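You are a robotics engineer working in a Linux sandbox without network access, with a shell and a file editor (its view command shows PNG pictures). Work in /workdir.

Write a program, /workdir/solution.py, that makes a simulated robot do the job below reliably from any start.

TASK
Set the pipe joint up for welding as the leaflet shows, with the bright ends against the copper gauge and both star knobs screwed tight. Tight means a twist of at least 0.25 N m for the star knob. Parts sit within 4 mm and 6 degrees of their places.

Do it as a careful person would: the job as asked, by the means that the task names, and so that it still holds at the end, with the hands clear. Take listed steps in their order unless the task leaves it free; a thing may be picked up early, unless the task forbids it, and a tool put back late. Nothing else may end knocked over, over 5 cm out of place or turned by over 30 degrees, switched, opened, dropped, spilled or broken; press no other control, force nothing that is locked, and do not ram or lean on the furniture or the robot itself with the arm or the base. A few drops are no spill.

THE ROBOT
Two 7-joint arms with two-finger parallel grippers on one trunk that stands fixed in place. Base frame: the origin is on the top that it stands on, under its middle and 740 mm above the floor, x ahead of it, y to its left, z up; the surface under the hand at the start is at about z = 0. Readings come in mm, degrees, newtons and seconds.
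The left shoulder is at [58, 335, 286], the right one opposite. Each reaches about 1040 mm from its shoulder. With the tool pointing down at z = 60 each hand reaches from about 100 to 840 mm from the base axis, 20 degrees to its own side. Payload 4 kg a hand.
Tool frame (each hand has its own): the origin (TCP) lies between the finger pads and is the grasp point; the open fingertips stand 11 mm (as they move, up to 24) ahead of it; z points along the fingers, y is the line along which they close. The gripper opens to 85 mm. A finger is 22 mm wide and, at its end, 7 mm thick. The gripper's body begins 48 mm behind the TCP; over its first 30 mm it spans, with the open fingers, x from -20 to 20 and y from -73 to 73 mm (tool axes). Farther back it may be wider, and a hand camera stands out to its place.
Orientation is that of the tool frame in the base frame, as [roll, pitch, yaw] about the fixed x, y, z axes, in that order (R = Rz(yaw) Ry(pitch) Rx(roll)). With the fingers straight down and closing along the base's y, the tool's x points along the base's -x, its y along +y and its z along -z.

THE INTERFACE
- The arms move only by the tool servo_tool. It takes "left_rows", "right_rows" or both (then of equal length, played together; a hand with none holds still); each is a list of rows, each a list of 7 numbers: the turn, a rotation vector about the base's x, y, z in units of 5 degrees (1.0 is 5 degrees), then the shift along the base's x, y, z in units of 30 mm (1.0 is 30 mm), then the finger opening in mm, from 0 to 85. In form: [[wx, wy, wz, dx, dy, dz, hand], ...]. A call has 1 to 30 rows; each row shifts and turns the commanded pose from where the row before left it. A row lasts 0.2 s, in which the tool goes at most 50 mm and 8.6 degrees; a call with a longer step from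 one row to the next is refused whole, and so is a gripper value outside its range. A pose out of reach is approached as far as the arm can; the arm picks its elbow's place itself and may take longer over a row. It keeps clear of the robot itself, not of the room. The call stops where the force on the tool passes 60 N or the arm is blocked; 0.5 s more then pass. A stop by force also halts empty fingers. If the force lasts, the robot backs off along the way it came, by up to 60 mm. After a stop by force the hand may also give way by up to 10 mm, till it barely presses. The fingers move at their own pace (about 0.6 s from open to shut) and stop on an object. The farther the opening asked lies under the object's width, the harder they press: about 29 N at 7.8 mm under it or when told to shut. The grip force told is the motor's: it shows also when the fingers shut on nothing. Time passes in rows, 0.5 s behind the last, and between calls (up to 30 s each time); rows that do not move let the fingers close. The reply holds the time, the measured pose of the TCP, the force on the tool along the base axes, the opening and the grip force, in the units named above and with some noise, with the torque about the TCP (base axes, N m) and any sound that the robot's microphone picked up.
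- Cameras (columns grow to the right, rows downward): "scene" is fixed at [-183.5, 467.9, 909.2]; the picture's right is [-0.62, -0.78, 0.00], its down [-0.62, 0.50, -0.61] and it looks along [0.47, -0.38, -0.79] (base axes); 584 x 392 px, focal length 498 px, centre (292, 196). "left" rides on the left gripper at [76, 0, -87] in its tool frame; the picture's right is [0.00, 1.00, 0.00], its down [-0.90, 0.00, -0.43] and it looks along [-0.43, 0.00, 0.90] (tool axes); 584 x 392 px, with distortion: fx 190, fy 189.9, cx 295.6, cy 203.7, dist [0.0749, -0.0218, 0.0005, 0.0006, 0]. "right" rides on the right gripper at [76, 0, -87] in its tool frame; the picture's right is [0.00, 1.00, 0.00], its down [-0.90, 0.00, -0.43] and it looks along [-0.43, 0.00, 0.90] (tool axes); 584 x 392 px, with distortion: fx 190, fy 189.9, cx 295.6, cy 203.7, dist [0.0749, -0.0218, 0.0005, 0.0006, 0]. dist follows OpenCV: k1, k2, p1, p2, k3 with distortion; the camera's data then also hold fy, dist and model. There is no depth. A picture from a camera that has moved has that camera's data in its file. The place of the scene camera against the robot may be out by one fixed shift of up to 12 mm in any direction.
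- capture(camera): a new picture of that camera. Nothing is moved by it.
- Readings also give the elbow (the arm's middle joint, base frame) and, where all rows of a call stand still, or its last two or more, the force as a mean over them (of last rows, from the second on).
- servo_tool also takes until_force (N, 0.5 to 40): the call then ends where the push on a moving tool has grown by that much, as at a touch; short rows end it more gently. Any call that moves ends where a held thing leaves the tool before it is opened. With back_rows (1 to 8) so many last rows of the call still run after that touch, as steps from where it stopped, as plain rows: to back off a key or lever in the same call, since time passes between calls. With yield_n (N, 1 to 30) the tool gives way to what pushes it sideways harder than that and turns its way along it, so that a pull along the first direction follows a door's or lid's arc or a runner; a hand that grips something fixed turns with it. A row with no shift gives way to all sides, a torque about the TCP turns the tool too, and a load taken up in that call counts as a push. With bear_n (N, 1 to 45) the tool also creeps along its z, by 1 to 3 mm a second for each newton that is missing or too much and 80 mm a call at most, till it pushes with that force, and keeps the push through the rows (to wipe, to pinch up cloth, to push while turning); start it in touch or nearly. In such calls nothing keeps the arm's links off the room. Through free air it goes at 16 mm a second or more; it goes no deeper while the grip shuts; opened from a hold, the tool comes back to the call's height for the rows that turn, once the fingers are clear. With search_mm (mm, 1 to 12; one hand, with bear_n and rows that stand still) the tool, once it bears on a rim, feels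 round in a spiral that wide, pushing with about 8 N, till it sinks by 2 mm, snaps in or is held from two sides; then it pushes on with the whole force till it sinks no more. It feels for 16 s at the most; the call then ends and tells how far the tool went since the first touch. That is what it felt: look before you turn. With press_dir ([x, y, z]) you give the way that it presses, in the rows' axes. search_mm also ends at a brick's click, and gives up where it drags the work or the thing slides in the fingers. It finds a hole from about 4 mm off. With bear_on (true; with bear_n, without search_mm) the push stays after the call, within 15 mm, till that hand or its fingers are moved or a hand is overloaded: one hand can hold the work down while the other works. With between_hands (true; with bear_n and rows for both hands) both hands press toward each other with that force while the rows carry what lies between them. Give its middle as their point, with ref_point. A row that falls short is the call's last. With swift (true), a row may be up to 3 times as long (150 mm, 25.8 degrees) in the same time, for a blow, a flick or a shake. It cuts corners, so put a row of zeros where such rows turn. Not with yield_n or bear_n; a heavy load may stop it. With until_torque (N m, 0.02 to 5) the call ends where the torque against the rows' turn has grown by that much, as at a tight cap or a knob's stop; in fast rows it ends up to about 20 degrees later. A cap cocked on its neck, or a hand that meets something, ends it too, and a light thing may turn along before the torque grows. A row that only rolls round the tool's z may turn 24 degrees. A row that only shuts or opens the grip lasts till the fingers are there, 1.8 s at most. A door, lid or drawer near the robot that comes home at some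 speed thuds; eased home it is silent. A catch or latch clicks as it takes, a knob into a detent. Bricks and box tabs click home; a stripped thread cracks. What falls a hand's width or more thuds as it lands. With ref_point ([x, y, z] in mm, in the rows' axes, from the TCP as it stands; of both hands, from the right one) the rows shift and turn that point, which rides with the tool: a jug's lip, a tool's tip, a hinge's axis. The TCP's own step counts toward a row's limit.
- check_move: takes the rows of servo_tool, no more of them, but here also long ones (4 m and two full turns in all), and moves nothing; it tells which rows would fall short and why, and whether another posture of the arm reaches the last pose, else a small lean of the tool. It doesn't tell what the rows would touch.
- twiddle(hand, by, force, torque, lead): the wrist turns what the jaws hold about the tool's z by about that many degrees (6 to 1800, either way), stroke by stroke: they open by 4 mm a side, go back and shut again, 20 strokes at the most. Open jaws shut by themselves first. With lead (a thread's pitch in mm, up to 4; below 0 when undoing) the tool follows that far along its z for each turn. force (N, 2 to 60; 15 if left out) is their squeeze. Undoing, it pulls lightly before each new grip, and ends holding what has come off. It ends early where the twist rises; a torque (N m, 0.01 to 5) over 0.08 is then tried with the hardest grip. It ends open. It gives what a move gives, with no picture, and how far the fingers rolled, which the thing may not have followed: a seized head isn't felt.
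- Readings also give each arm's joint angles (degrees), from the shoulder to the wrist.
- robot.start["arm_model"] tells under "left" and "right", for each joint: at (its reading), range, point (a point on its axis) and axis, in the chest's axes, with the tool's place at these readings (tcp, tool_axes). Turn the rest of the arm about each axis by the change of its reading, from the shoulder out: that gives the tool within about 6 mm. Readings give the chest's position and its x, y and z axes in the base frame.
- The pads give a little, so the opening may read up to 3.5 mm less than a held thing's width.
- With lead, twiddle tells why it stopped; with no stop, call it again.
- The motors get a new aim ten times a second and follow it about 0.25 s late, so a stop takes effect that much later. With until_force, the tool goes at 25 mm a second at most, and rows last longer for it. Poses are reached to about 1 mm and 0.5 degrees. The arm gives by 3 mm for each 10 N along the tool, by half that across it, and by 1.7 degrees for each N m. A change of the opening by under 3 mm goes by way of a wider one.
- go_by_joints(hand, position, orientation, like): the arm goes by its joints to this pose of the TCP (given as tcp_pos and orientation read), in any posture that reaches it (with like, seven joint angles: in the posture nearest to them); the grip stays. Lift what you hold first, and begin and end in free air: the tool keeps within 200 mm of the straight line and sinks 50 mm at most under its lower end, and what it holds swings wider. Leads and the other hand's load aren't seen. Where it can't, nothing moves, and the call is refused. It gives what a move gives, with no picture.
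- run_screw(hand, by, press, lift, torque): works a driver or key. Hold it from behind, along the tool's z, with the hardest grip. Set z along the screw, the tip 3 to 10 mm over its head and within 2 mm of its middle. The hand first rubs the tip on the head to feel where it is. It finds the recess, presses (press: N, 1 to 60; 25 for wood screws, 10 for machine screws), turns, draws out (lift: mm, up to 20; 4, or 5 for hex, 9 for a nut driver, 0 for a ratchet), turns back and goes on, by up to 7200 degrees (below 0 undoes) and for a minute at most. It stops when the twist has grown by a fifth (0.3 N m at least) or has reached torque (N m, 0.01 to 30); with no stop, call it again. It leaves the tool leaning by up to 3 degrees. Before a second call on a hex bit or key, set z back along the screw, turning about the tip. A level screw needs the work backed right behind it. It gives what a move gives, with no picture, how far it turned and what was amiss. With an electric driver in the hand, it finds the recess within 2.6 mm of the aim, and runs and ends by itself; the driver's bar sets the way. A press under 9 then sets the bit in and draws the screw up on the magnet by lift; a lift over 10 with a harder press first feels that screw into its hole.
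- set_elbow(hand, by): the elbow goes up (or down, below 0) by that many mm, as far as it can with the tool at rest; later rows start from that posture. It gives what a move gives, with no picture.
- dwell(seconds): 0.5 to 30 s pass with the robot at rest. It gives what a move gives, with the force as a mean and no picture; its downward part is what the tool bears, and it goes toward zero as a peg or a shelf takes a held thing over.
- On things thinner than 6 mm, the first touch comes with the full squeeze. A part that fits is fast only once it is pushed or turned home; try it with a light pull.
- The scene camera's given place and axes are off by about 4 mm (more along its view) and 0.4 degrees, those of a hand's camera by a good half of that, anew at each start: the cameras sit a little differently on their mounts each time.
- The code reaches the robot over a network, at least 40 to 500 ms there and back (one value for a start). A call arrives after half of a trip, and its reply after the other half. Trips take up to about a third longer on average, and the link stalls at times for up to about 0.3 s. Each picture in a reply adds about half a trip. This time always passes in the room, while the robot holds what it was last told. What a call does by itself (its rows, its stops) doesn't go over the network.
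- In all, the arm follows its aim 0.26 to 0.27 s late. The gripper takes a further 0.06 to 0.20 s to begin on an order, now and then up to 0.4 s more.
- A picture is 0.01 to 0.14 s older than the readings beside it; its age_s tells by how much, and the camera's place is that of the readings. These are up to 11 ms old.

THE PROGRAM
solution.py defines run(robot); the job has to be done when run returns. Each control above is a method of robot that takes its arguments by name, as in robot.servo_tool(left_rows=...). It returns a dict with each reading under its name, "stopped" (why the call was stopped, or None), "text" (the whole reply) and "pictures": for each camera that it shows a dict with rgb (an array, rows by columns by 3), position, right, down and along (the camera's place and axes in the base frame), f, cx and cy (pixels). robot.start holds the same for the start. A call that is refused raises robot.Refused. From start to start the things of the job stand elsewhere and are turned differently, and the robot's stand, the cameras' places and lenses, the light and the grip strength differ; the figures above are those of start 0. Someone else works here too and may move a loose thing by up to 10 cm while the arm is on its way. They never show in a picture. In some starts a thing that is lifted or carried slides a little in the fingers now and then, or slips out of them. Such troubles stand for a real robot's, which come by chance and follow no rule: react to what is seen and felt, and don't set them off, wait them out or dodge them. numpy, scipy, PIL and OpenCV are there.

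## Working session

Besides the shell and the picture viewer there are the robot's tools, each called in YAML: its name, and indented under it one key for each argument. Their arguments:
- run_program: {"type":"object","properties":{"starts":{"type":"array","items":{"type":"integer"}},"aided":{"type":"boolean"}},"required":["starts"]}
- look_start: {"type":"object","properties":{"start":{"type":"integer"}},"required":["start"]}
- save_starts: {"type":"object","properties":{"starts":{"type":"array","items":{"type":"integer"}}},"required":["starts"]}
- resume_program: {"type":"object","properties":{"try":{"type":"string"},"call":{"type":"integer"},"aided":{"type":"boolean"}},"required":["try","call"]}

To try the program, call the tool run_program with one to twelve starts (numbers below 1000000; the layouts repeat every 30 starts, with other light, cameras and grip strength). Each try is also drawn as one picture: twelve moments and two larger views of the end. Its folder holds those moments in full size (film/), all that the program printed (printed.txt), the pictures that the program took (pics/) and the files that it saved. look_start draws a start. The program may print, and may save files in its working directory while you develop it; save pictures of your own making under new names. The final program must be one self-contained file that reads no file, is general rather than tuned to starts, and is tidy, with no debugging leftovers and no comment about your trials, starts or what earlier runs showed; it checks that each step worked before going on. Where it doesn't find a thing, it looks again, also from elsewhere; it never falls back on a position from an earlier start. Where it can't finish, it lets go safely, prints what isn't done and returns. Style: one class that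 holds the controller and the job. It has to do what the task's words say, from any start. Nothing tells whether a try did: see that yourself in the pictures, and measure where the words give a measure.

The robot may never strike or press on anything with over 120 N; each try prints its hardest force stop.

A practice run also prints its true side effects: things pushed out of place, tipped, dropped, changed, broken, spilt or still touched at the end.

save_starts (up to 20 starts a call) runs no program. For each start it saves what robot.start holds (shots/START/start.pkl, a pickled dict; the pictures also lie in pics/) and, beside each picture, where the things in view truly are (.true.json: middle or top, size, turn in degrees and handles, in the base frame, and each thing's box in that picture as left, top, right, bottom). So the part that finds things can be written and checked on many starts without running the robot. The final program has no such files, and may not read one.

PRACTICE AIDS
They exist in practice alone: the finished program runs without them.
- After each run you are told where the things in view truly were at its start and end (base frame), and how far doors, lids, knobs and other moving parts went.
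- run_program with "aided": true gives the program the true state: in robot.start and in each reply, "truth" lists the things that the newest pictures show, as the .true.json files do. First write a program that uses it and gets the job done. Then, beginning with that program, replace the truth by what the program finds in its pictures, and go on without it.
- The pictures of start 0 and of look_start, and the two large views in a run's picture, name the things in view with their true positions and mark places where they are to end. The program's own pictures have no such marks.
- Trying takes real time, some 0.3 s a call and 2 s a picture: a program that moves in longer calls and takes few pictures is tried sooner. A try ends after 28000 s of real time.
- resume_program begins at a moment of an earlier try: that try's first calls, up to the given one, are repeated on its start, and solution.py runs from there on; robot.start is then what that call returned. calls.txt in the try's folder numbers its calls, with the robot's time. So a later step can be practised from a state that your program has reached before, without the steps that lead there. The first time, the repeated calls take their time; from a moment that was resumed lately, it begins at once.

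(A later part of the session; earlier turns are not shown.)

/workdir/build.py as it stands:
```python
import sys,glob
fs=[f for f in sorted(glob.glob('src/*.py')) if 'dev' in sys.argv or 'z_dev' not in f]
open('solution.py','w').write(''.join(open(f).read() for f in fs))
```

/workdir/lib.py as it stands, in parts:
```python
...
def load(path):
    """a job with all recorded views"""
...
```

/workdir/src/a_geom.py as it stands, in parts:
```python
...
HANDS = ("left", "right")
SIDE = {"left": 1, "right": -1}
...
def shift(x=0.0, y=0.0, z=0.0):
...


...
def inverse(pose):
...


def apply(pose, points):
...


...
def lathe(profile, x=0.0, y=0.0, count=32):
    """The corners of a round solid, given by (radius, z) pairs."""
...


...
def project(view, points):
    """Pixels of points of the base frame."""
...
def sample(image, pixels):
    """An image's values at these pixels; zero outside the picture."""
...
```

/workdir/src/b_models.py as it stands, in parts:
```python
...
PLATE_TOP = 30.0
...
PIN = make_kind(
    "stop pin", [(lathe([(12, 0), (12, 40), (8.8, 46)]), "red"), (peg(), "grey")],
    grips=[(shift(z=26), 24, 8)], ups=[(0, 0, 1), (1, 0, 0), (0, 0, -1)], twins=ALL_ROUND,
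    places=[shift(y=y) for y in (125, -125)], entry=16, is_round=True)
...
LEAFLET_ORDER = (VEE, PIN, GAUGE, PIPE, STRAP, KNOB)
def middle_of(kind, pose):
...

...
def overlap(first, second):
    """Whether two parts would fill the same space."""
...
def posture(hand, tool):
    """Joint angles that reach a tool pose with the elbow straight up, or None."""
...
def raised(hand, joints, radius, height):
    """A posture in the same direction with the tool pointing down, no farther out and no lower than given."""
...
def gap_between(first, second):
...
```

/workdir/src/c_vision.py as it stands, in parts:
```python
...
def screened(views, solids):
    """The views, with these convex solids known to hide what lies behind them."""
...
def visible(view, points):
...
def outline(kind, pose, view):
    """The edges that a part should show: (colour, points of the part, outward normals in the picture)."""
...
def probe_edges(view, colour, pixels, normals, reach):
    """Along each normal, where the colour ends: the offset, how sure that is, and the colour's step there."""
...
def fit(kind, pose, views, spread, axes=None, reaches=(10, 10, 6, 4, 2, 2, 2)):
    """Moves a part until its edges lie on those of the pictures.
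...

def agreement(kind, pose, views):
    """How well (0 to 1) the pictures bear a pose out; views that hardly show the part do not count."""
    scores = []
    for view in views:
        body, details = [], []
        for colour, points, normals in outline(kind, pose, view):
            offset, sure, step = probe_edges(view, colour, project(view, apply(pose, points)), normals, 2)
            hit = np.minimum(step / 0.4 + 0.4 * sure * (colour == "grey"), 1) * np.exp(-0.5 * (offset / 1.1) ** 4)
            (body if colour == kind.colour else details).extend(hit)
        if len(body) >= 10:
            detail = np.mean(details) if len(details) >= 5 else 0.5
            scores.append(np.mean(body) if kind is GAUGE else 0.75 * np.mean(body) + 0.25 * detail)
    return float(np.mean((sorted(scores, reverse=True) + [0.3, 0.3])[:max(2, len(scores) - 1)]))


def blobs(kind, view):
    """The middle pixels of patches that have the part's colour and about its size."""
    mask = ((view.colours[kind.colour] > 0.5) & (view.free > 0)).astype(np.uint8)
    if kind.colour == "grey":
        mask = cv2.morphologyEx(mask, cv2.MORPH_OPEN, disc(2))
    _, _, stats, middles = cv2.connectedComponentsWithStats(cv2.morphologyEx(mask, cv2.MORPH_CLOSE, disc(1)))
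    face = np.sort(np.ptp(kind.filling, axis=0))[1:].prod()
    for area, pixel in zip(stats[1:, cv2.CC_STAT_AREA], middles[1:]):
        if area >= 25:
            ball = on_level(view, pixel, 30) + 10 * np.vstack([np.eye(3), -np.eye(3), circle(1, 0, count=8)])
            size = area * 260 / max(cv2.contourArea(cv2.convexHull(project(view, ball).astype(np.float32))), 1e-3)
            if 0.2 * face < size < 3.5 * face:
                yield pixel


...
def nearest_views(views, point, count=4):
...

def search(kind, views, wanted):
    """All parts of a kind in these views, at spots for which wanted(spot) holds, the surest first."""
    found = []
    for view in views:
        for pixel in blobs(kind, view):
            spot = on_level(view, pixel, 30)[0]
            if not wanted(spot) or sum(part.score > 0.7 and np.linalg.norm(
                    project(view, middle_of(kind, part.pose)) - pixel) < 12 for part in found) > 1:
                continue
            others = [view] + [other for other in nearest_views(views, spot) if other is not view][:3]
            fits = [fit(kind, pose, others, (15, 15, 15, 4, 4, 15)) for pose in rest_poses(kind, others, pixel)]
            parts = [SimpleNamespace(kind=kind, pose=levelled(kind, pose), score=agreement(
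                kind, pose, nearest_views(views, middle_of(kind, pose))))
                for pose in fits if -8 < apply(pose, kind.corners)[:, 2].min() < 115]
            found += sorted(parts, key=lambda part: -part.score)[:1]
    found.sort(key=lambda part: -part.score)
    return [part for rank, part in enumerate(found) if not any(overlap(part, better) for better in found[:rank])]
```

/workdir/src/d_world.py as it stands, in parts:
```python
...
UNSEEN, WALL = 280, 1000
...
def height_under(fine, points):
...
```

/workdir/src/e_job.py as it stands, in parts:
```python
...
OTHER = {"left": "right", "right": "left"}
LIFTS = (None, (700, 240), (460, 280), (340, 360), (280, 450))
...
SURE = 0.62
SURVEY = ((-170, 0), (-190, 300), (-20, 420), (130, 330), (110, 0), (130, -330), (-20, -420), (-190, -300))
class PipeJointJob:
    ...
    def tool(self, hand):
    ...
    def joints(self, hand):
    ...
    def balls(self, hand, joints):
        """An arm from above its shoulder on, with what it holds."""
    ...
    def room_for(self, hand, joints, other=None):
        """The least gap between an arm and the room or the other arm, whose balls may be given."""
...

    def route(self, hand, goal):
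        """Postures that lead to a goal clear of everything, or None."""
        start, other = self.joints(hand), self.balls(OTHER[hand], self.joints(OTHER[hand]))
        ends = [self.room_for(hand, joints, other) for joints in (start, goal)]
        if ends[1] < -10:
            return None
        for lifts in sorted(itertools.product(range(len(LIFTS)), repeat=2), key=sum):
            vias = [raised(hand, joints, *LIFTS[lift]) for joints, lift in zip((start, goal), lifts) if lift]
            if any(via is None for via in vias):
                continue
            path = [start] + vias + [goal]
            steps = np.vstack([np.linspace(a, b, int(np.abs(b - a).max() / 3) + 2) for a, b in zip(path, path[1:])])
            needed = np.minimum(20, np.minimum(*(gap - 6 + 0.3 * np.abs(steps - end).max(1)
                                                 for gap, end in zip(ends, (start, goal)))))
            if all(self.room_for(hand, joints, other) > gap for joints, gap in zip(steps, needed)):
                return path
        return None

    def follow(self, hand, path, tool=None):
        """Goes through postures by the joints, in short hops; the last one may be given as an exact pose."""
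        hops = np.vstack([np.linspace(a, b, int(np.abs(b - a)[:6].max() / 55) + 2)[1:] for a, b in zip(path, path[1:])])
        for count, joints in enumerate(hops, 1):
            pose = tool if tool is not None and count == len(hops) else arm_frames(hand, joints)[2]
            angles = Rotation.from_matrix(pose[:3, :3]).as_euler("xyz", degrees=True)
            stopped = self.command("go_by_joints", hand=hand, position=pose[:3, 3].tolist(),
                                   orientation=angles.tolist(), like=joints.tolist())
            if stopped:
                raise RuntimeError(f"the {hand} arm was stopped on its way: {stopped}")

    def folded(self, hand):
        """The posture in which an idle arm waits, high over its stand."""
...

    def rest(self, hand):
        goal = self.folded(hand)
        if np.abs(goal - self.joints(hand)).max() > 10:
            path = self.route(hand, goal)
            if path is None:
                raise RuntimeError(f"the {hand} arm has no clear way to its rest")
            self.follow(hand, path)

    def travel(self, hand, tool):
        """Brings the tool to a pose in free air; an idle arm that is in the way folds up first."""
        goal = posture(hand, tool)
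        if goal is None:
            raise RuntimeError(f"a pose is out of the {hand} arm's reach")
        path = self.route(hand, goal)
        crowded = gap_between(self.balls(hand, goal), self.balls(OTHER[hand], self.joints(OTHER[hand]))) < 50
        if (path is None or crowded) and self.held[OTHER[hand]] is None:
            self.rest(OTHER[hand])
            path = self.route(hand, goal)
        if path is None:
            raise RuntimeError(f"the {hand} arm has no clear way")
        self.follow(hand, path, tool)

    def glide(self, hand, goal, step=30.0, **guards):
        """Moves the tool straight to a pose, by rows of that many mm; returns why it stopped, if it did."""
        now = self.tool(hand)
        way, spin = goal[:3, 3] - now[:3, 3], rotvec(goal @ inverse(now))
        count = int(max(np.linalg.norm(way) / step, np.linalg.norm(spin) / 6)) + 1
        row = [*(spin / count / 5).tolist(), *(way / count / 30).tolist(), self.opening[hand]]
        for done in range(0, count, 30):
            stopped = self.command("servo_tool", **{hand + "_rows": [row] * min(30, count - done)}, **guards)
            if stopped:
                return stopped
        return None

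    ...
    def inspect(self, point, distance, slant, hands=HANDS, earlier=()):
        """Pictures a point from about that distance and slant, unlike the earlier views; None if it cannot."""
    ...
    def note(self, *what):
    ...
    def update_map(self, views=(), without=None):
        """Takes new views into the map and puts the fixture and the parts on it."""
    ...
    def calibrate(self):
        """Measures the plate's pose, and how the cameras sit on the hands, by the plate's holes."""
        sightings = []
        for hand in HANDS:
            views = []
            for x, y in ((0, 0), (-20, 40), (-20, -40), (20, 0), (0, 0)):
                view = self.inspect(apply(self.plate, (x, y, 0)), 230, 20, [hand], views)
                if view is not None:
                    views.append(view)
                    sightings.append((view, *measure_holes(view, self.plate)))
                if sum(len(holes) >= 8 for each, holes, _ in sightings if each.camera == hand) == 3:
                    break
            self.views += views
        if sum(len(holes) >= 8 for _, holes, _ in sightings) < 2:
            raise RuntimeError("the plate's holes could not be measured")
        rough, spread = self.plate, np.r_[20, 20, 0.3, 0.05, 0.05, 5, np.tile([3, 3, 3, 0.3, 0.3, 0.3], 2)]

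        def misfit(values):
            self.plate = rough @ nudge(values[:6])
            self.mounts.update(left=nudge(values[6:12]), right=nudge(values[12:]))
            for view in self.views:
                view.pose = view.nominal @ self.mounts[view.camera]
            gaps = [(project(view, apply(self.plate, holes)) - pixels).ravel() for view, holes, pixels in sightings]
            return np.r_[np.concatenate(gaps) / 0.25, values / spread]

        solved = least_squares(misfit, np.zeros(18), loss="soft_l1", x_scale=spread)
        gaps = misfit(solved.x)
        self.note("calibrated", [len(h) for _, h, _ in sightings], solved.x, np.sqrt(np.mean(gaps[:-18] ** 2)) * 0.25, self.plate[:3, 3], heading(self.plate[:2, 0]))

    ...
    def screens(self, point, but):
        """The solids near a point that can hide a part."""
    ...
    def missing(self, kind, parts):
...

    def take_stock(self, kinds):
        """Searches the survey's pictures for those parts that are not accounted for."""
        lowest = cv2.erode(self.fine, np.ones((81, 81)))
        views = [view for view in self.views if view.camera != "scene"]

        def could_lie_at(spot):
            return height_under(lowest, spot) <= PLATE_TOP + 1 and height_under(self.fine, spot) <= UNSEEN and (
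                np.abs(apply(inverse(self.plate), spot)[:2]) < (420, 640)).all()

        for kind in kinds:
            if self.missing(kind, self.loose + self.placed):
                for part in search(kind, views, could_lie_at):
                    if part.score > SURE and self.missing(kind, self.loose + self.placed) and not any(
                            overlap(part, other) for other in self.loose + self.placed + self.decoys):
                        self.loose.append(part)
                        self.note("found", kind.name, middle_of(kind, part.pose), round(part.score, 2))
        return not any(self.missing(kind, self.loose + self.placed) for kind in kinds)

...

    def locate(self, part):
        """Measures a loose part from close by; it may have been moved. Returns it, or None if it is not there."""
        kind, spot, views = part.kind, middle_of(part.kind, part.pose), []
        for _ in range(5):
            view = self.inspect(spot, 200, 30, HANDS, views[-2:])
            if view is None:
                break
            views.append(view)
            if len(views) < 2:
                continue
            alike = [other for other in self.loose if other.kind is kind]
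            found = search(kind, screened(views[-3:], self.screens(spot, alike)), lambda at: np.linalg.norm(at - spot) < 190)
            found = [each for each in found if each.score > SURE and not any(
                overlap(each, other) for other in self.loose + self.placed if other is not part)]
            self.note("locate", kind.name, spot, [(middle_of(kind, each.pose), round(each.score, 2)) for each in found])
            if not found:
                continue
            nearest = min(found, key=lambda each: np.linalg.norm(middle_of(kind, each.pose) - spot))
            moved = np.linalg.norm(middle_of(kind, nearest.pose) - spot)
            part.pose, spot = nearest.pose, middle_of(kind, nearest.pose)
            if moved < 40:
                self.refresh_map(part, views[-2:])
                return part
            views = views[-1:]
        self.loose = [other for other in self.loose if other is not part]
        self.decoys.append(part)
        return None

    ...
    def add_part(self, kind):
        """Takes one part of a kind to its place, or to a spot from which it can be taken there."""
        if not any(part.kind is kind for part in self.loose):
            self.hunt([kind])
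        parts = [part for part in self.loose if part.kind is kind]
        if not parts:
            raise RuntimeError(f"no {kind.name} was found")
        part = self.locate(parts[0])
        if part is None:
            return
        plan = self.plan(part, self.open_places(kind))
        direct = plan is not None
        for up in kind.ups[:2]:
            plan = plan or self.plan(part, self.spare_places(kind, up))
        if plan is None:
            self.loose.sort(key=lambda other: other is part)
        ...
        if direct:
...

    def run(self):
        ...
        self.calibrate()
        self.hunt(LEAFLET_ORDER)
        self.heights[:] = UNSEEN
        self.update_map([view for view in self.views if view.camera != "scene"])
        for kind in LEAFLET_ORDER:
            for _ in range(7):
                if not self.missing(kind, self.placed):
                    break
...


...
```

```bash
cd /workdir && python3 - <<'E'
s=open('src/b_models.py').read()
s=s.replace("lathe([(12, 0), (12, 40), (8.8, 46)])","lathe([(12, 0), (12, 39), (8.3, 46)])")
s=s.replace("grips=[(shift(z=26), 24, 8)], ups=[(0, 0, 1), (1, 0, 0), (0, 0, -1)]","grips=[(shift(z=26), 24, 8)], ups=[(1, 0, 0), (0, 0, 1), (0, 0, -1)]")
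open('src/b_models.py','w').write(s)
s=open('src/c_vision.py').read()
a=s.index("def agreement"); b=s.index("def blobs")
s=s[:a]+'''def agreement(kind, pose, views):
    """How well (0 to 1) the pictures bear a pose out; views that hardly show the part do not count."""
    body = [apply(pose, solid) for solid, colour in kind.solids if colour == kind.colour]
    pegs = [apply(pose, solid[:32].mean(0)) for solid, colour in kind.solids if colour != kind.colour]
    scores = []
    for view, past_body in zip(views, screened(views, body)):
        edges, marks = [], []
        for colour, points, normals in outline(kind, pose, view):
            offset, sure, step = probe_edges(view, colour, project(view, apply(pose, points)), normals, 2)
            hit = np.minimum(step / 0.4 + 0.4 * sure * (colour == "grey"), 1) * np.exp(-0.5 * (offset / 1.1) ** 4)
            (marks if colour == "bright" else edges).extend(hit)
        if len(edges) < 10:
            continue
        score = np.mean(edges)
        if kind.marks:
            score = 0.75 * score + 0.25 * (np.mean(marks) if len(marks) >= 5 else 0.5)
        if pegs:
            absent = sample(view.colours[kind.colour], project(view, pegs)) * visible(past_body, np.array(pegs))
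            score -= 0.25 * absent.mean()
        scores.append(score)
    return float(np.mean((sorted(scores, reverse=True) + [0.3, 0.3])[:max(2, len(scores) - 1)]))


'''+s[b:]
s=s.replace('''def search(kind, views, wanted):
    """All parts of a kind in these views, at spots for which wanted(spot) holds, the surest first."""
    found = []
    for view in views:
''','''def search(kind, views, newest, wanted):
    """The parts of a kind that so many newest views show at spots for which wanted(spot) holds, the surest first."""
    found = []
    for view in views[-newest:]:
''')
open('src/c_vision.py','w').write(s)

s=open('src/e_job.py').read()
a=s.index("    def route("); b=s.index("    def follow(")
s=s[:a]+'''    def route(self, hand, goal):
        """Postures that lead to a goal clear of everything, or None."""
        start, other = self.joints(hand), self.balls(OTHER[hand], self.joints(OTHER[hand]))
        ends = [self.room_for(hand, joints, other) for joints in (start, goal)]
        for wanted, lifts in itertools.product((20, 5), sorted(itertools.product(range(len(LIFTS)), repeat=2), key=sum)):
            vias = [raised(hand, joints, *LIFTS[lift]) for joints, lift in zip((start, goal), lifts) if lift]
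            if ends[1] < -10 or any(via is None for via in vias):
                continue
            path = [start] + vias + [goal]
            steps = np.vstack([np.linspace(a, b, int(np.abs(b - a).max() / 3) + 2) for a, b in zip(path, path[1:])])
            needed = np.minimum(wanted, np.minimum(*(gap - 6 + wanted / 60 * np.abs(steps - end).max(1)
                                                     for gap, end in zip(ends, (start, goal)))))
            if all(self.room_for(hand, joints, other) > gap for joints, gap in zip(steps, needed)):
                return path
        return None

'''+s[b:]
a=s.index("    def rest("); b=s.index("    def glide(")
s=s[:a]+'''    def rest(self, hand):
        """Folds an arm up, after the other one if that lies across its way."""
        for each in (hand, OTHER[hand], hand):
            goal = self.folded(each)
            done = np.abs(goal - self.joints(each))[[1, 3, 5]].max() < 10
            path = None if done else self.route(each, goal)
            if path is not None:
                self.follow(each, path)
            if each == hand and (done or path is not None):
                return
        raise RuntimeError(f"the {hand} arm has no clear way to its rest")

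    def travel(self, hand, tool):
        """Brings the tool to a pose in free air; an idle arm that is in the way folds up first."""
        goal, other = posture(hand, tool), OTHER[hand]
        if goal is None:
            raise RuntimeError(f"a pose is out of the {hand} arm's reach")
        path = self.route(hand, goal)
        crowded = gap_between(self.balls(hand, goal), self.balls(other, self.joints(other))) < 60
        crossed = (self.tool(other)[1, 3] - tool[1, 3]) * SIDE[hand] > 0
        if (path is None or crowded or crossed) and self.held[other] is None:
            self.rest(other)
            path = self.route(hand, goal)
        if path is None:
            raise RuntimeError(f"the {hand} arm has no clear way")
        self.follow(hand, path, tool)

'''+s[b:]
s=s.replace("np.r_[20, 20, 0.3, 0.05, 0.05, 5, np.tile","np.r_[20, 20, 0.15, 0.03, 0.03, 5, np.tile")
s=s.replace("return np.r_[np.concatenate(gaps) / 0.25, values / spread]","return np.r_[np.concatenate(gaps) / 0.5, values / spread]")
s=s.replace("np.sqrt(np.mean(gaps[:-18] ** 2)) * 0.25","round(np.sqrt(np.mean(gaps[:-18] ** 2)) * 0.5, 2)")
a=s.index("    def take_stock("); b=s.index("    def locate(")
s=s[:a]+'''    def take_stock(self, kinds, views, newest):
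        """Searches pictures for those parts that are not accounted for; returns whether all are now."""
        lowest = cv2.erode(self.fine, np.ones((81, 81)))

        def could_lie_at(spot):
            return height_under(lowest, spot) <= PLATE_TOP + 1 and height_under(self.fine, spot) <= UNSEEN and (
                np.abs(apply(inverse(self.plate), spot)[:2]) < (450, 700)).all()

        for kind in kinds:
            for part in search(kind, views, newest, could_lie_at) if self.missing(kind, self.loose + self.placed) else ():
                decoys = [decoy for decoy in self.decoys if decoy.kind is kind and part.score < 0.8]
                if part.score > SURE and self.missing(kind, self.loose + self.placed) and not any(
                        overlap(part, other) for other in self.loose + self.placed + decoys):
                    self.loose.append(part)
                    self.note("found", kind.name, middle_of(kind, part.pose), round(part.score, 2))
        return not any(self.missing(kind, self.loose + self.placed) for kind in kinds)

    def hunt(self, kinds, views):
        """Adds pictures of the bench from ever new sides until all parts of these kinds are found."""
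        spots = apply(self.plate, np.c_[SURVEY, np.zeros(len(SURVEY))])
        newest = len(views)
        for spot in np.vstack([spots, spots]):
            if newest and self.take_stock(kinds, views, newest):
                return
            view = self.inspect(spot, 330, 30, HANDS, nearest_views(views, spot, 3))
            newest = int(view is not None)
            views += [view] * newest

'''+s[b:]
s=s.replace("self.screens(spot, alike)), lambda at","self.screens(spot, alike)), 2, lambda at")
s=s.replace("self.hunt([kind])","self.hunt([kind], [])")
s=s.replace("""        self.hunt(LEAFLET_ORDER)
        self.heights[:] = UNSEEN
        self.update_map([view for view in self.views if view.camera != "scene"])
""","""        self.views = [view for view in self.views if view.camera != "scene"]
        self.hunt(LEAFLET_ORDER, self.views)
        self.heights[:] = UNSEEN
        self.update_map(self.views)
""")
s=s.replace("for _ in range(7):\n                if not self.missing","for _ in range(6):\n                if not self.missing")
open('src/e_job.py','w').write(s)
E
python3 build.py dev; python3 - <<'E'
from lib import *
j=load('runs/009_start1'); V=[j.views[i] for i in (32,33)]
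m=[m for m in j.R['marks'] if m[0]=='plan' and m[1]=='stop pin'][0]
for pose in (m[2],shift(396,-426,25)):
    p=fit(PIN,pose,V[:2],(15,15,15,4,4,15)); print(middle_of(PIN,p),p[:3,2],agreement(PIN,p,V[:2]))
E
```

```text
[ 395.2  -427.44   40.98] [ 0.02  0.01 -1.  ] 0.5762459563889673
[ 395.31 -427.36   47.22] [0.01 0.   1.  ] 0.8679487649871027
```

run_program:
  starts: [1]

```text
start 1: the program ran to its end; ended at 1427 s after 529 calls; force stops 0; side effects: none; picture: runs/010_start1/film.png
truly, at the start (base frame, mm): gold vee block middle [407.0, 416.0, 23.0], turned -83.0 degrees; red stop pin middle [128.0, 169.0, 31.0], turned 171.0 degrees; steel pipe end middle [309.0, 210.0, 30.0], turned 0.0 degrees; blue clamp strap middle [390.0, 210.0, 25.0], turned 0.0 degrees; gold vee block middle [136.0, -248.0, 23.0], turned 162.0 degrees; red stop pin middle [396.0, -426.0, 40.0], turned -55.0 degrees; steel pipe end middle [304.0, -296.0, 30.0], turned 177.0 degrees; blue clamp strap middle [385.0, -300.0, 25.0], turned -3.0 degrees; copper gap gauge middle [390.0, 320.0, 57.0], turned -90.0 degrees; star knob middle [290.0, 386.0, 11.0], turned -128.0 degrees; star knob middle [451.0, -357.0, 20.0], turned 111.0 degrees; leaflet middle [575.0, -50.0, 133.0], turned -90.0 degrees; fixture parts board middle [320.0, 250.0, 14.0], turned -90.0 degrees; fixture plate middle [315.0, -50.0, 60.0], turned -90.0 degrees; fixture parts board middle [313.0, -336.0, 14.0], turned -93.0 degrees
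truly, at the end (base frame, mm): gold vee block middle [300.0, -100.0, 37.0], turned 90.0 degrees; red stop pin middle [300.0, 75.0, 45.0], turned 59.0 degrees; steel pipe end middle [301.0, 8.0, 69.0], turned 0.0 degrees; blue clamp strap middle [341.0, -99.0, 97.0], turned -90.0 degrees; gold vee block middle [301.0, 0.0, 37.0], turned 90.0 degrees; red stop pin middle [299.0, -176.0, 45.0], turned -39.0 degrees; steel pipe end middle [300.0, -106.0, 69.0], turned -180.0 degrees; blue clamp strap middle [341.0, 1.0, 97.0], turned -90.0 degrees; copper gap gauge middle [300.0, -49.0, 78.0], turned -90.0 degrees; star knob middle [345.0, -100.0, 114.0], turned 124.0 degrees; star knob middle [345.0, 0.0, 114.0], turned 57.0 degrees
[518 v59 c250] TROUBLE the pipe has slid too far in the fingers
[588 v64 c283] TROUBLE the pipe has slid too far in the fingers
[1427 v110 c529] end; cpu 83
```

```bash
cd /workdir && cut -c1-250 runs/010_start1/log.txt | grep -v 'found\|holes'
```

```text
[8 v4 c4] posture off left [ 37.7  -0.3   0.  125.6 -36.6  56.2 103.6] [ 27.1   0.  -10.6 125.2 -36.2  56.5 103.3]
[93 v18 c44] calibrated [15, 12, 12, 16, 18, 12] [-0.5  2.7 -0.  -0.   0.  -0.  -0.5  0.7 -1.9 -0.  -0.   0.2 -2.6  0.4 -1.6  0.  -0.2  0.1] 0.16 [299.5 -50.3  30. ] -0.045450002632368106
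[133 v20 c48] locate vee block [405.8 416.   29.7] [(([407.1, 414.9,  31.5]), 0.92)]
[133 v20 c48] plan vee block left True [1.6 1.  1. ] 50 68 [-0.   0.2 -1. ] [-0.  -0.3 -1. ] [   2.8   34.4    0.   122.5   30.4   29.2 -127.3] [ 53.5  35.6   0.  114.2 -26.7  20.1  60.8]
[143 v21 c53] last look ((0.38724515850359587), (0.11118361345435708)) 0.63
[147 v21 c55] gripped 50.2 19.6 [0.4 1.1 1.3] [0.0, -0.4, 1.3]
[174 v23 c66] in hand 2 0.69 (([1.3, 0.4, 0.8]), ([-0.8, -0.1,  0.7]))
[187 v23 c72] touch [ 0.2 -0.1  0.7] [-0.1, -0.5, -2.2] True
[188 v23 c73] pressed [ 0.3 -0.5  0.4] [-0.8, 1.8, 4.8]
[193 v25 c78] verify vee block 0.94 [ 0.3 -0.2  0.1] 0.7
[210 v27 c85] locate vee block [ 135.6 -248.8   32.1] [(([ 135.8, -248.8,   31.5]), 0.93)]
[210 v27 c85] plan vee block left True [1.6 0.2 0.9] 50 68 [-0.2  0.1 -1. ] [ 0.   0.3 -1. ] [ 73.8  59.8   0.   59.8 -13.3  69.6 -50.1] [61.2 43.4  0.  95.   8.7 55.1 23. ]
[227 v28 c92] last look ((0.9895121891714833), (0.20404495662398947)) 0.74
[232 v28 c94] gripped 49.7 20.0 [ 0.7 -0.4 -0.4] [0.5, -0.6, 1.2]
[244 v30 c101] in hand 2 0.8 (([-0.8,  0.4,  4.3]), ([-0.2,  3.5,  0.2]))
[255 v30 c108] touch [ 0.1  0.4 15.7] [0.1, 1.6, -2.2] True
[256 v30 c109] pressed [ 0.3 -0.8 14.9] [-1.5, 0.2, 6.6]
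[262 v30 c110] searched [ 0.3  2.6 -1.1] st touch: [0.1, 3.2, -15.9]
chest position: [0.1, 0.1, 285.8]
chest axes: [[1.0, 0.0, 0.0], [0.0, 1.0, 0.0], [0.0, 0.0, 1.0]]
stopped in row 4 (left hand): it sank and bears again, or is held from two sides; the commanded pose is now the measured one
[266 v32 c115] verify vee block 0.63 [ 0.3  0.4 -0.9] 0.3
[284 v34 c123] locate stop pin [127.9 168.   40.4] [(([127.4, 168.3,  38.4]), 0.89)]
[284 v34 c123] plan stop pin right True [0.  0.2 0.2] 24 42 [-0.2  0.2 -1. ] [ 0.2  0.1 -1. ] [ 74.7  39.1   0.  105.4 -25.1  28.7  73.4] [ 67.6  34.7   0.  111.5  26.8  27.1 -75.9]
[296 v35 c128] last look ((0.49534338237797126), (0.024059806630325)) 0.99
[300 v35 c130] gripped 23.9 19.6 [0.2 0.3 0.3] [-0.2, 0.6, 0.0]
[316 v37 c137] in hand 2 0.72 (([ 0.3,  0.1, -0.4]), ([-0.1,  0.3, -0. ]))
[325 v37 c142] touch [-0.2  0.1  0.7] [0.1, 0.2, -1.8] True
[326 v37 c143] pressed [0.  0.5 0.3] [-1.6, -2.0, 6.5]
[331 v39 c148] verify stop pin 0.86 [ 0.2 -0.   0.6] 0.9
[347 v41 c156] locate stop pin [ 394.5 -425.9   49.7] [(([ 395.2, -426.5,   47.8]), 0.86)]
[347 v41 c156] plan stop pin right True [0.  0.  0.1] 24 42 [-0. -0. -1.] [-0. -0. -1.] [-15.8  28.9   0.  123.3   0.6  28.   58.3] [ 32.9  23.2   0.  134.5   0.   22.3  27.1]
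[366 v42 c164] last look ((0.5980326190403257), (0.006910307085065703)) 0.85
[370 v42 c166] gripped 24.1 20.0 [-0.3 -0.3  0.4] [-0.6, -0.2, -0.2]
[381 v44 c173] in hand 2 0.63 (([ 0.5,  0. , -1.3]), ([ 0. ,  0.1, -0. ]))
[392 v44 c180] touch [-0.3 -0.3  1.2] [0.3, -0.8, -2.4] True
[394 v44 c181] pressed [-0.  -0.2  0.9] [-0.9, -1.3, 5.0]
[398 v46 c186] verify stop pin 0.97 [ 0.1 -0.4  1.8] 1.0
[415 v48 c194] locate gauge [388.8 317.   55.9] []
[422 v49 c197] locate gauge [388.8 317.   55.9] [(([389. , 317.9,  53.9]), 0.88)]
[422 v49 c197] plan gauge left True [0. 0. 0.] 3 21 [ 0.  0. -1.] [-0. -0. -1.] [  2.5  22.1   0.  125.1   1.2  32.7  -3.7] [ 57.8  31.    0.  101.3  -0.   47.7 -57.7]
[438 v50 c204] last look ((0.9196939563797), (0.1204753471830988)) 0.78
[442 v50 c206] gripped 2.8 15.2 [-0.   0.3  0.1] [-0.6, 0.6, -0.5]
[454 v52 c213] in hand 2 0.72 (([ 0.6,  0.7, -2.5]), ([0.1, 0.4, 0.4]))
[465 v52 c220] touch [ 0.3 -0.2  0.3] [-0.5, -0.4, 0.9] True
[466 v52 c221] pressed [ 0.4 -1.   0.2] [-1.9, 2.1, 8.3]
[471 v54 c226] verify gauge 0.58 [ 0.  -0.4 -2.3] 1.2
[482 v56 c231] locate pipe [308.6 209.3  30.3] [(([308.6, 209.3,  30.6]), 0.85)]
[482 v56 c231] plan pipe right True [1.5 0.  0.7] 42 60 [-0. -0. -1.] [-0. -0. -1.] [66.2 55.9  0.  66.   0.1 58.3 23.6] [ 56.2  33.4   0.  107.3   0.   39.3  33.7]
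[501 v57 c240] last look ((0.544326450698171), (0.3360825731000024)) 0.9
[505 v57 c242] gripped 41.8 19.7 [ 0.2 -0.6 -1.3] [-0.3, -0.1, -0.4]
[518 v59 c250] in hand 2 0.58 (([-0.3,  0.2,  0.2]), ([-0. ,  0.1, -0.2]))
[518 v59 c250] TROUBLE the pipe has slid too far in the fingers
[550 v61 c264] locate pipe [ 303.8 -295.8   30.4] [(([ 304.4, -296. ,   30.6]), 0.91)]
[550 v61 c264] plan pipe left True [1.5 0.2 0.7] 42 60 [ 0.  0. -1.] [-0. -0. -1.] [69.5 68.6  0.  37.   0.2 74.9 24. ] [62.4 41.7  0.  89.2 -0.  49.  27.6]
[571 v62 c274] last look ((0.4279234205928786), (0.14327542762172973)) 0.94
[575 v62 c276] gripped 42.4 19.0 [-0.3 -0.3 -0.4] [0.9, 1.5, 0.9]
[588 v64 c283] in hand 2 0.66 (([ 0.1,  0.5, -0. ]), ([0. , 0.7, 0.4]))
[588 v64 c283] TROUBLE the pipe has slid too far in the fingers
[614 v66 c296] locate pipe [146.  -69.6  21.8] [(([146.8, -70.2,  21.8]), 0.82)]
[614 v66 c296] plan pipe left True [1.5 0.  0.7] 42 60 [ 0.  0. -1.] [-0. -0. -1.] [ 75.1  36.9   0.  114.3   0.8  28.8  74.7] [ 51.5  29.4   0.  115.9  -0.   34.7  38.5]
[634 v67 c303] last look ((0.9904125713242805), (0.2441739446436171)) 0.77
[638 v67 c305] gripped 42.7 20.1 [ 0.8  0.2 -0.8] [0.6, -1.1, 0.1]
[648 v69 c312] in hand 2 0.79 (([-0.5,  0.5,  0.9]), ([-0. , -0.1,  0.1]))
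[665 v69 c322] touch [ 0.6 -0.2  1.1] [0.3, 0.4, -2.2] True
[666 v69 c323] pressed [ 0.6 -0.3  1. ] [-1.3, 0.5, 4.0]
[671 v71 c328] verify pipe 0.65 [ 0.4  1.1 -1.1] 0.3
[685 v73 c334] locate pipe [150.4  54.5  21.7] [(([147.4,  51.6,  20.8]), 0.76)]
[685 v73 c334] plan pipe right True [1.5 0.  0.7] 42 60 [-0.  0. -1.] [-0. -0. -1.] [ 74.1  34.9   0.  120.6  -2.   23.8  48. ] [ 40.   23.3   0.  129.    0.   27.7  49.9]
[702 v74 c341] last look ((0.7491595457515958), (0.1976100616479283)) 0.66
[706 v74 c343] gripped 41.8 19.6 [0.3 0.1 0.5] [0.1, -0.3, 1.1]
[718 v76 c350] in hand 2 0.69 (([ 1. , -0.1,  0.9]), ([-0. , -2.8,  0.1]))
[733 v76 c357] touch [ 0.7 -0.2  0.9] [0.2, -0.2, -2.9] True
[734 v76 c358] pressed [ 0.9 -0.2  0.6] [0.7, -1.8, 4.7]
[739 v78 c363] verify pipe 0.63 [ 0.2 -1.  -0.2] 0.9
[747 v80 c367] locate clamp strap [ 384.4 -300.6   25. ] [(([ 384.8, -300.9,   25.1]), 0.96)]
[747 v80 c367] plan clamp strap right True [0.  0.1 0.7] 24 42 [ 0.  0. -1.] [-0. -0. -1.] [  4.3  31.    0.  129.1  -0.2  19.5  82.5] [ 50.   30.4   0.  105.8   0.   43.8 -50.1]
[757 v81 c371] last look ((0.1590558630958947), (0.049700889693710934)) 0.98
[761 v81 c373] gripped 23.9 20.2 [-0.7 -0.5 -0.1] [0.6, 0.2, 0.8]
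[781 v83 c382] in hand 2 0.9 (([ 0.6,  0.4, -0.6]), ([ 0.2,  0.6, -0.1]))
[792 v83 c387] touch [1.  0.6 2.6] [0.1, 0.6, -2.4] True
[793 v83 c388] pressed [1.2 0.9 1.9] [-1.2, -0.9, 5.7]
[798 v85 c393] verify clamp strap 0.8 [1.8 1.1 3. ] 0.8
[814 v87 c400] locate clamp strap [388.7 209.4  25.1] [(([389.6, 209.2,  25.2]), 0.75)]
[814 v87 c400] plan clamp strap right True [0.  0.  0.7] 24 42 [-0.  0. -1.] [-0. -0. -1.] [57.8 58.4  0.  61.2 -1.3 60.9 32.7] [ 39.7  23.6   0.  119.    0.   37.4 -39.8]
[829 v88 c407] last look ((0.5664936984393284), (0.14786497684896194)) 0.95
[833 v88 c409] gripped 23.9 19.9 [-0.  -0.  -0.7] [1.6, 0.4, -0.3]
[848 v90 c418] in hand 2 0.96 (([0.8, 0.5, 0.1]), ([0.2, 0.7, 0. ]))
[858 v90 c423] touch [-0.3  0.1  1.7] [0.0, 0.3, -1.6] True
[860 v90 c424] pressed [0.1 0.5 1.3] [-1.5, 0.7, 5.3]
[864 v92 c429] verify clamp strap 0.82 [0.6 0.4 1.9] 1.5
[877 v94 c434] locate star knob [ 449.6 -357.6   19.5] [(([ 450.3, -357.7,   19.2]), 0.78)]
[877 v94 c434] plan star knob right True [0. 0. 0.] 38 56 [ 0.  0. -1.] [-0. -0. -1.] [ -4.7  35.9   0.  116.8  -1.6  27.2  85.5] [ 49.2  28.3   0.  103.    0.   48.7  10.8]
[890 v95 c438] last look ((0.20054696623678045), (0.009984369725138756)) 0.82
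[894 v95 c440] gripped 38.6 19.2 [0.2 0.1 0.3] [-0.3, 0.4, -0.7]
[912 v97 c449] in hand 2 0.74 (([ 1.4,  0.4, -2.1]), ([ 0.2, -0.2,  0. ]))
[919 v97 c454] touch [-0.9  0.1 11.2] [-0.3, 0.5, 0.6] True
[920 v97 c455] pressed [-0.7  0.3 11.2] [-2.0, -1.6, 8.5]
[924 v97 c456] searched [0.8 0.8 2.3] st touch: [1.5, 0.4, -8.7]
chest position: [0.1, 0.1, 285.8]
chest axes: [[1.0, 0.0, 0.0], [0.0, 1.0, 0.0], [0.0, 0.0, 1.0]]
stopped in row 4 (right hand): it sank and bears again, or is held from two sides; the commanded pose is now the measured one
[928 v99 c461] verify star knob 0.69 [0.8 0.4 2.3] 0.9
[991 v99 c468] twiddle [ 0.6  0.5 -2.1] -156.6 55.6 None 44.3, 103.8, -28.5, 54.6, -156.6]
right_elbow: [116.7, -101.5, 635.4]
chest position: [0.1, 0.1, 285.8]
chest axes: [[1.0, 0.0, 0.0], [0.0, 1.0, 0.0], [0.0, 0.0, 1.0]]
fingers rolled: 720.0
strokes: 5
[1052 v99 c469] twiddle [ 0.7  0.6 -3.9] -156.1 55.6 None  45.0, 104.0, -29.3, 54.6, -156.1]
right_elbow: [114.5, -98.1, 630.8]
chest position: [0.1, 0.1, 285.8]
chest axes: [[1.0, 0.0, 0.0], [0.0, 1.0, 0.0], [0.0, 0.0, 1.0]]
fingers rolled: 720.0
strokes: 5
[1114 v99 c470] twiddle [ 0.2  0.3 -5.5] -155.7 55.6 None  45.1, 104.1, -29.5, 54.5, -155.7]
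right_elbow: [110.4, -97.7, 631.0]
chest position: [0.1, 0.1, 285.8]
chest axes: [[1.0, 0.0, 0.0], [0.0, 1.0, 0.0], [0.0, 0.0, 1.0]]
fingers rolled: 720.0
strokes: 5
[1137 v99 c471] twiddle [ 0.5  0.6 -5.9] -32.2 55.6 the twist at the wrist rose to the torque asked for 2, 651.5]
chest position: [0.1, 0.1, 285.8]
chest axes: [[1.0, 0.0, 0.0], [0.0, 1.0, 0.0], [0.0, 0.0, 1.0]]
fingers rolled: 11.0
strokes: 2
stopped: the twist at the wrist rose to the torque asked for
[1141 v101 c476] verify star knob 0.61 [-0.   0.1  0.9] 0.4
[1160 v103 c485] locate star knob [288.9 386.3  17.8] [(([290.1, 385.6,  10.5]), 0.73)]
[1160 v103 c485] plan star knob right True [0.  0.2 0.2] 38 56 [ 0.   0.3 -1. ] [ 0.1  0.2 -1. ] [70.2 66.4  0.  47.3 -5.6 52.5 22.4] [ 29.5  15.9   0.  127.7 -23.3  27.8  65.3]
[1168 v104 c491] last look ((0.21453724120130555), (0.009346370785252356)) 0.86
[1172 v104 c493] gripped 37.9 19.6 [-0.7  0.7 -0.3] [0.1, -0.2, -0.8]
[1189 v106 c502] in hand 2 0.75 (([-1. ,  0.1,  5.7]), ([ 0.1, -0.6,  0. ]))
[1197 v106 c507] touch [ 0.6 -0.   1.4] [0.0, 0.9, -0.1] True
[1199 v106 c508] pressed [ 0.5 -0.   1.4] [0.6, -1.7, 6.9]
[1203 v108 c513] verify star knob 0.64 [ 0.4 -0.4  1.1] 1.0
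[1269 v108 c519] twiddle [ 0.4  0.8 -2.1] -144.1 57.3 None 52.1, 117.6, -28.4, 48.0, -144.1]
right_elbow: [107.6, -140.6, 658.3]
chest position: [0.1, 0.1, 285.8]
chest axes: [[1.0, 0.0, 0.0], [0.0, 1.0, 0.0], [0.0, 0.0, 1.0]]
fingers rolled: 720.0
strokes: 5
[1330 v108 c520] twiddle [-0.   0.5 -4.4] -145.0 56.2 None 52.4, 117.8, -28.2, 47.5, -145.0]
right_elbow: [111.0, -135.3, 657.4]
chest position: [0.1, 0.1, 285.8]
chest axes: [[1.0, 0.0, 0.0], [0.0, 1.0, 0.0], [0.0, 0.0, 1.0]]
fingers rolled: 720.0
strokes: 5
[1391 v108 c521] twiddle [ 0.4  1.  -6.9] -144.5 56.2 None 52.8, 117.5, -28.6, 47.8, -144.5]
right_elbow: [110.0, -132.2, 652.8]
chest position: [0.1, 0.1, 285.8]
chest axes: [[1.0, 0.0, 0.0], [0.0, 1.0, 0.0], [0.0, 0.0, 1.0]]
fingers rolled: 720.0
strokes: 5
[1416 v108 c522] twiddle [ 0.6  0.8 -6.9] -64.1 56.2 the twist at the wrist rose to the torque asked for 6, 668.7]
chest position: [0.1, 0.1, 285.8]
chest axes: [[1.0, 0.0, 0.0], [0.0, 1.0, 0.0], [0.0, 0.0, 1.0]]
fingers rolled: 62.0
strokes: 3
stopped: the twist at the wrist rose to the torque asked for
[1420 v110 c527] verify star knob 0.56 [-0.3  0.2 -0.1] 0.3
[1427 v110 c529] end; cpu 83
```

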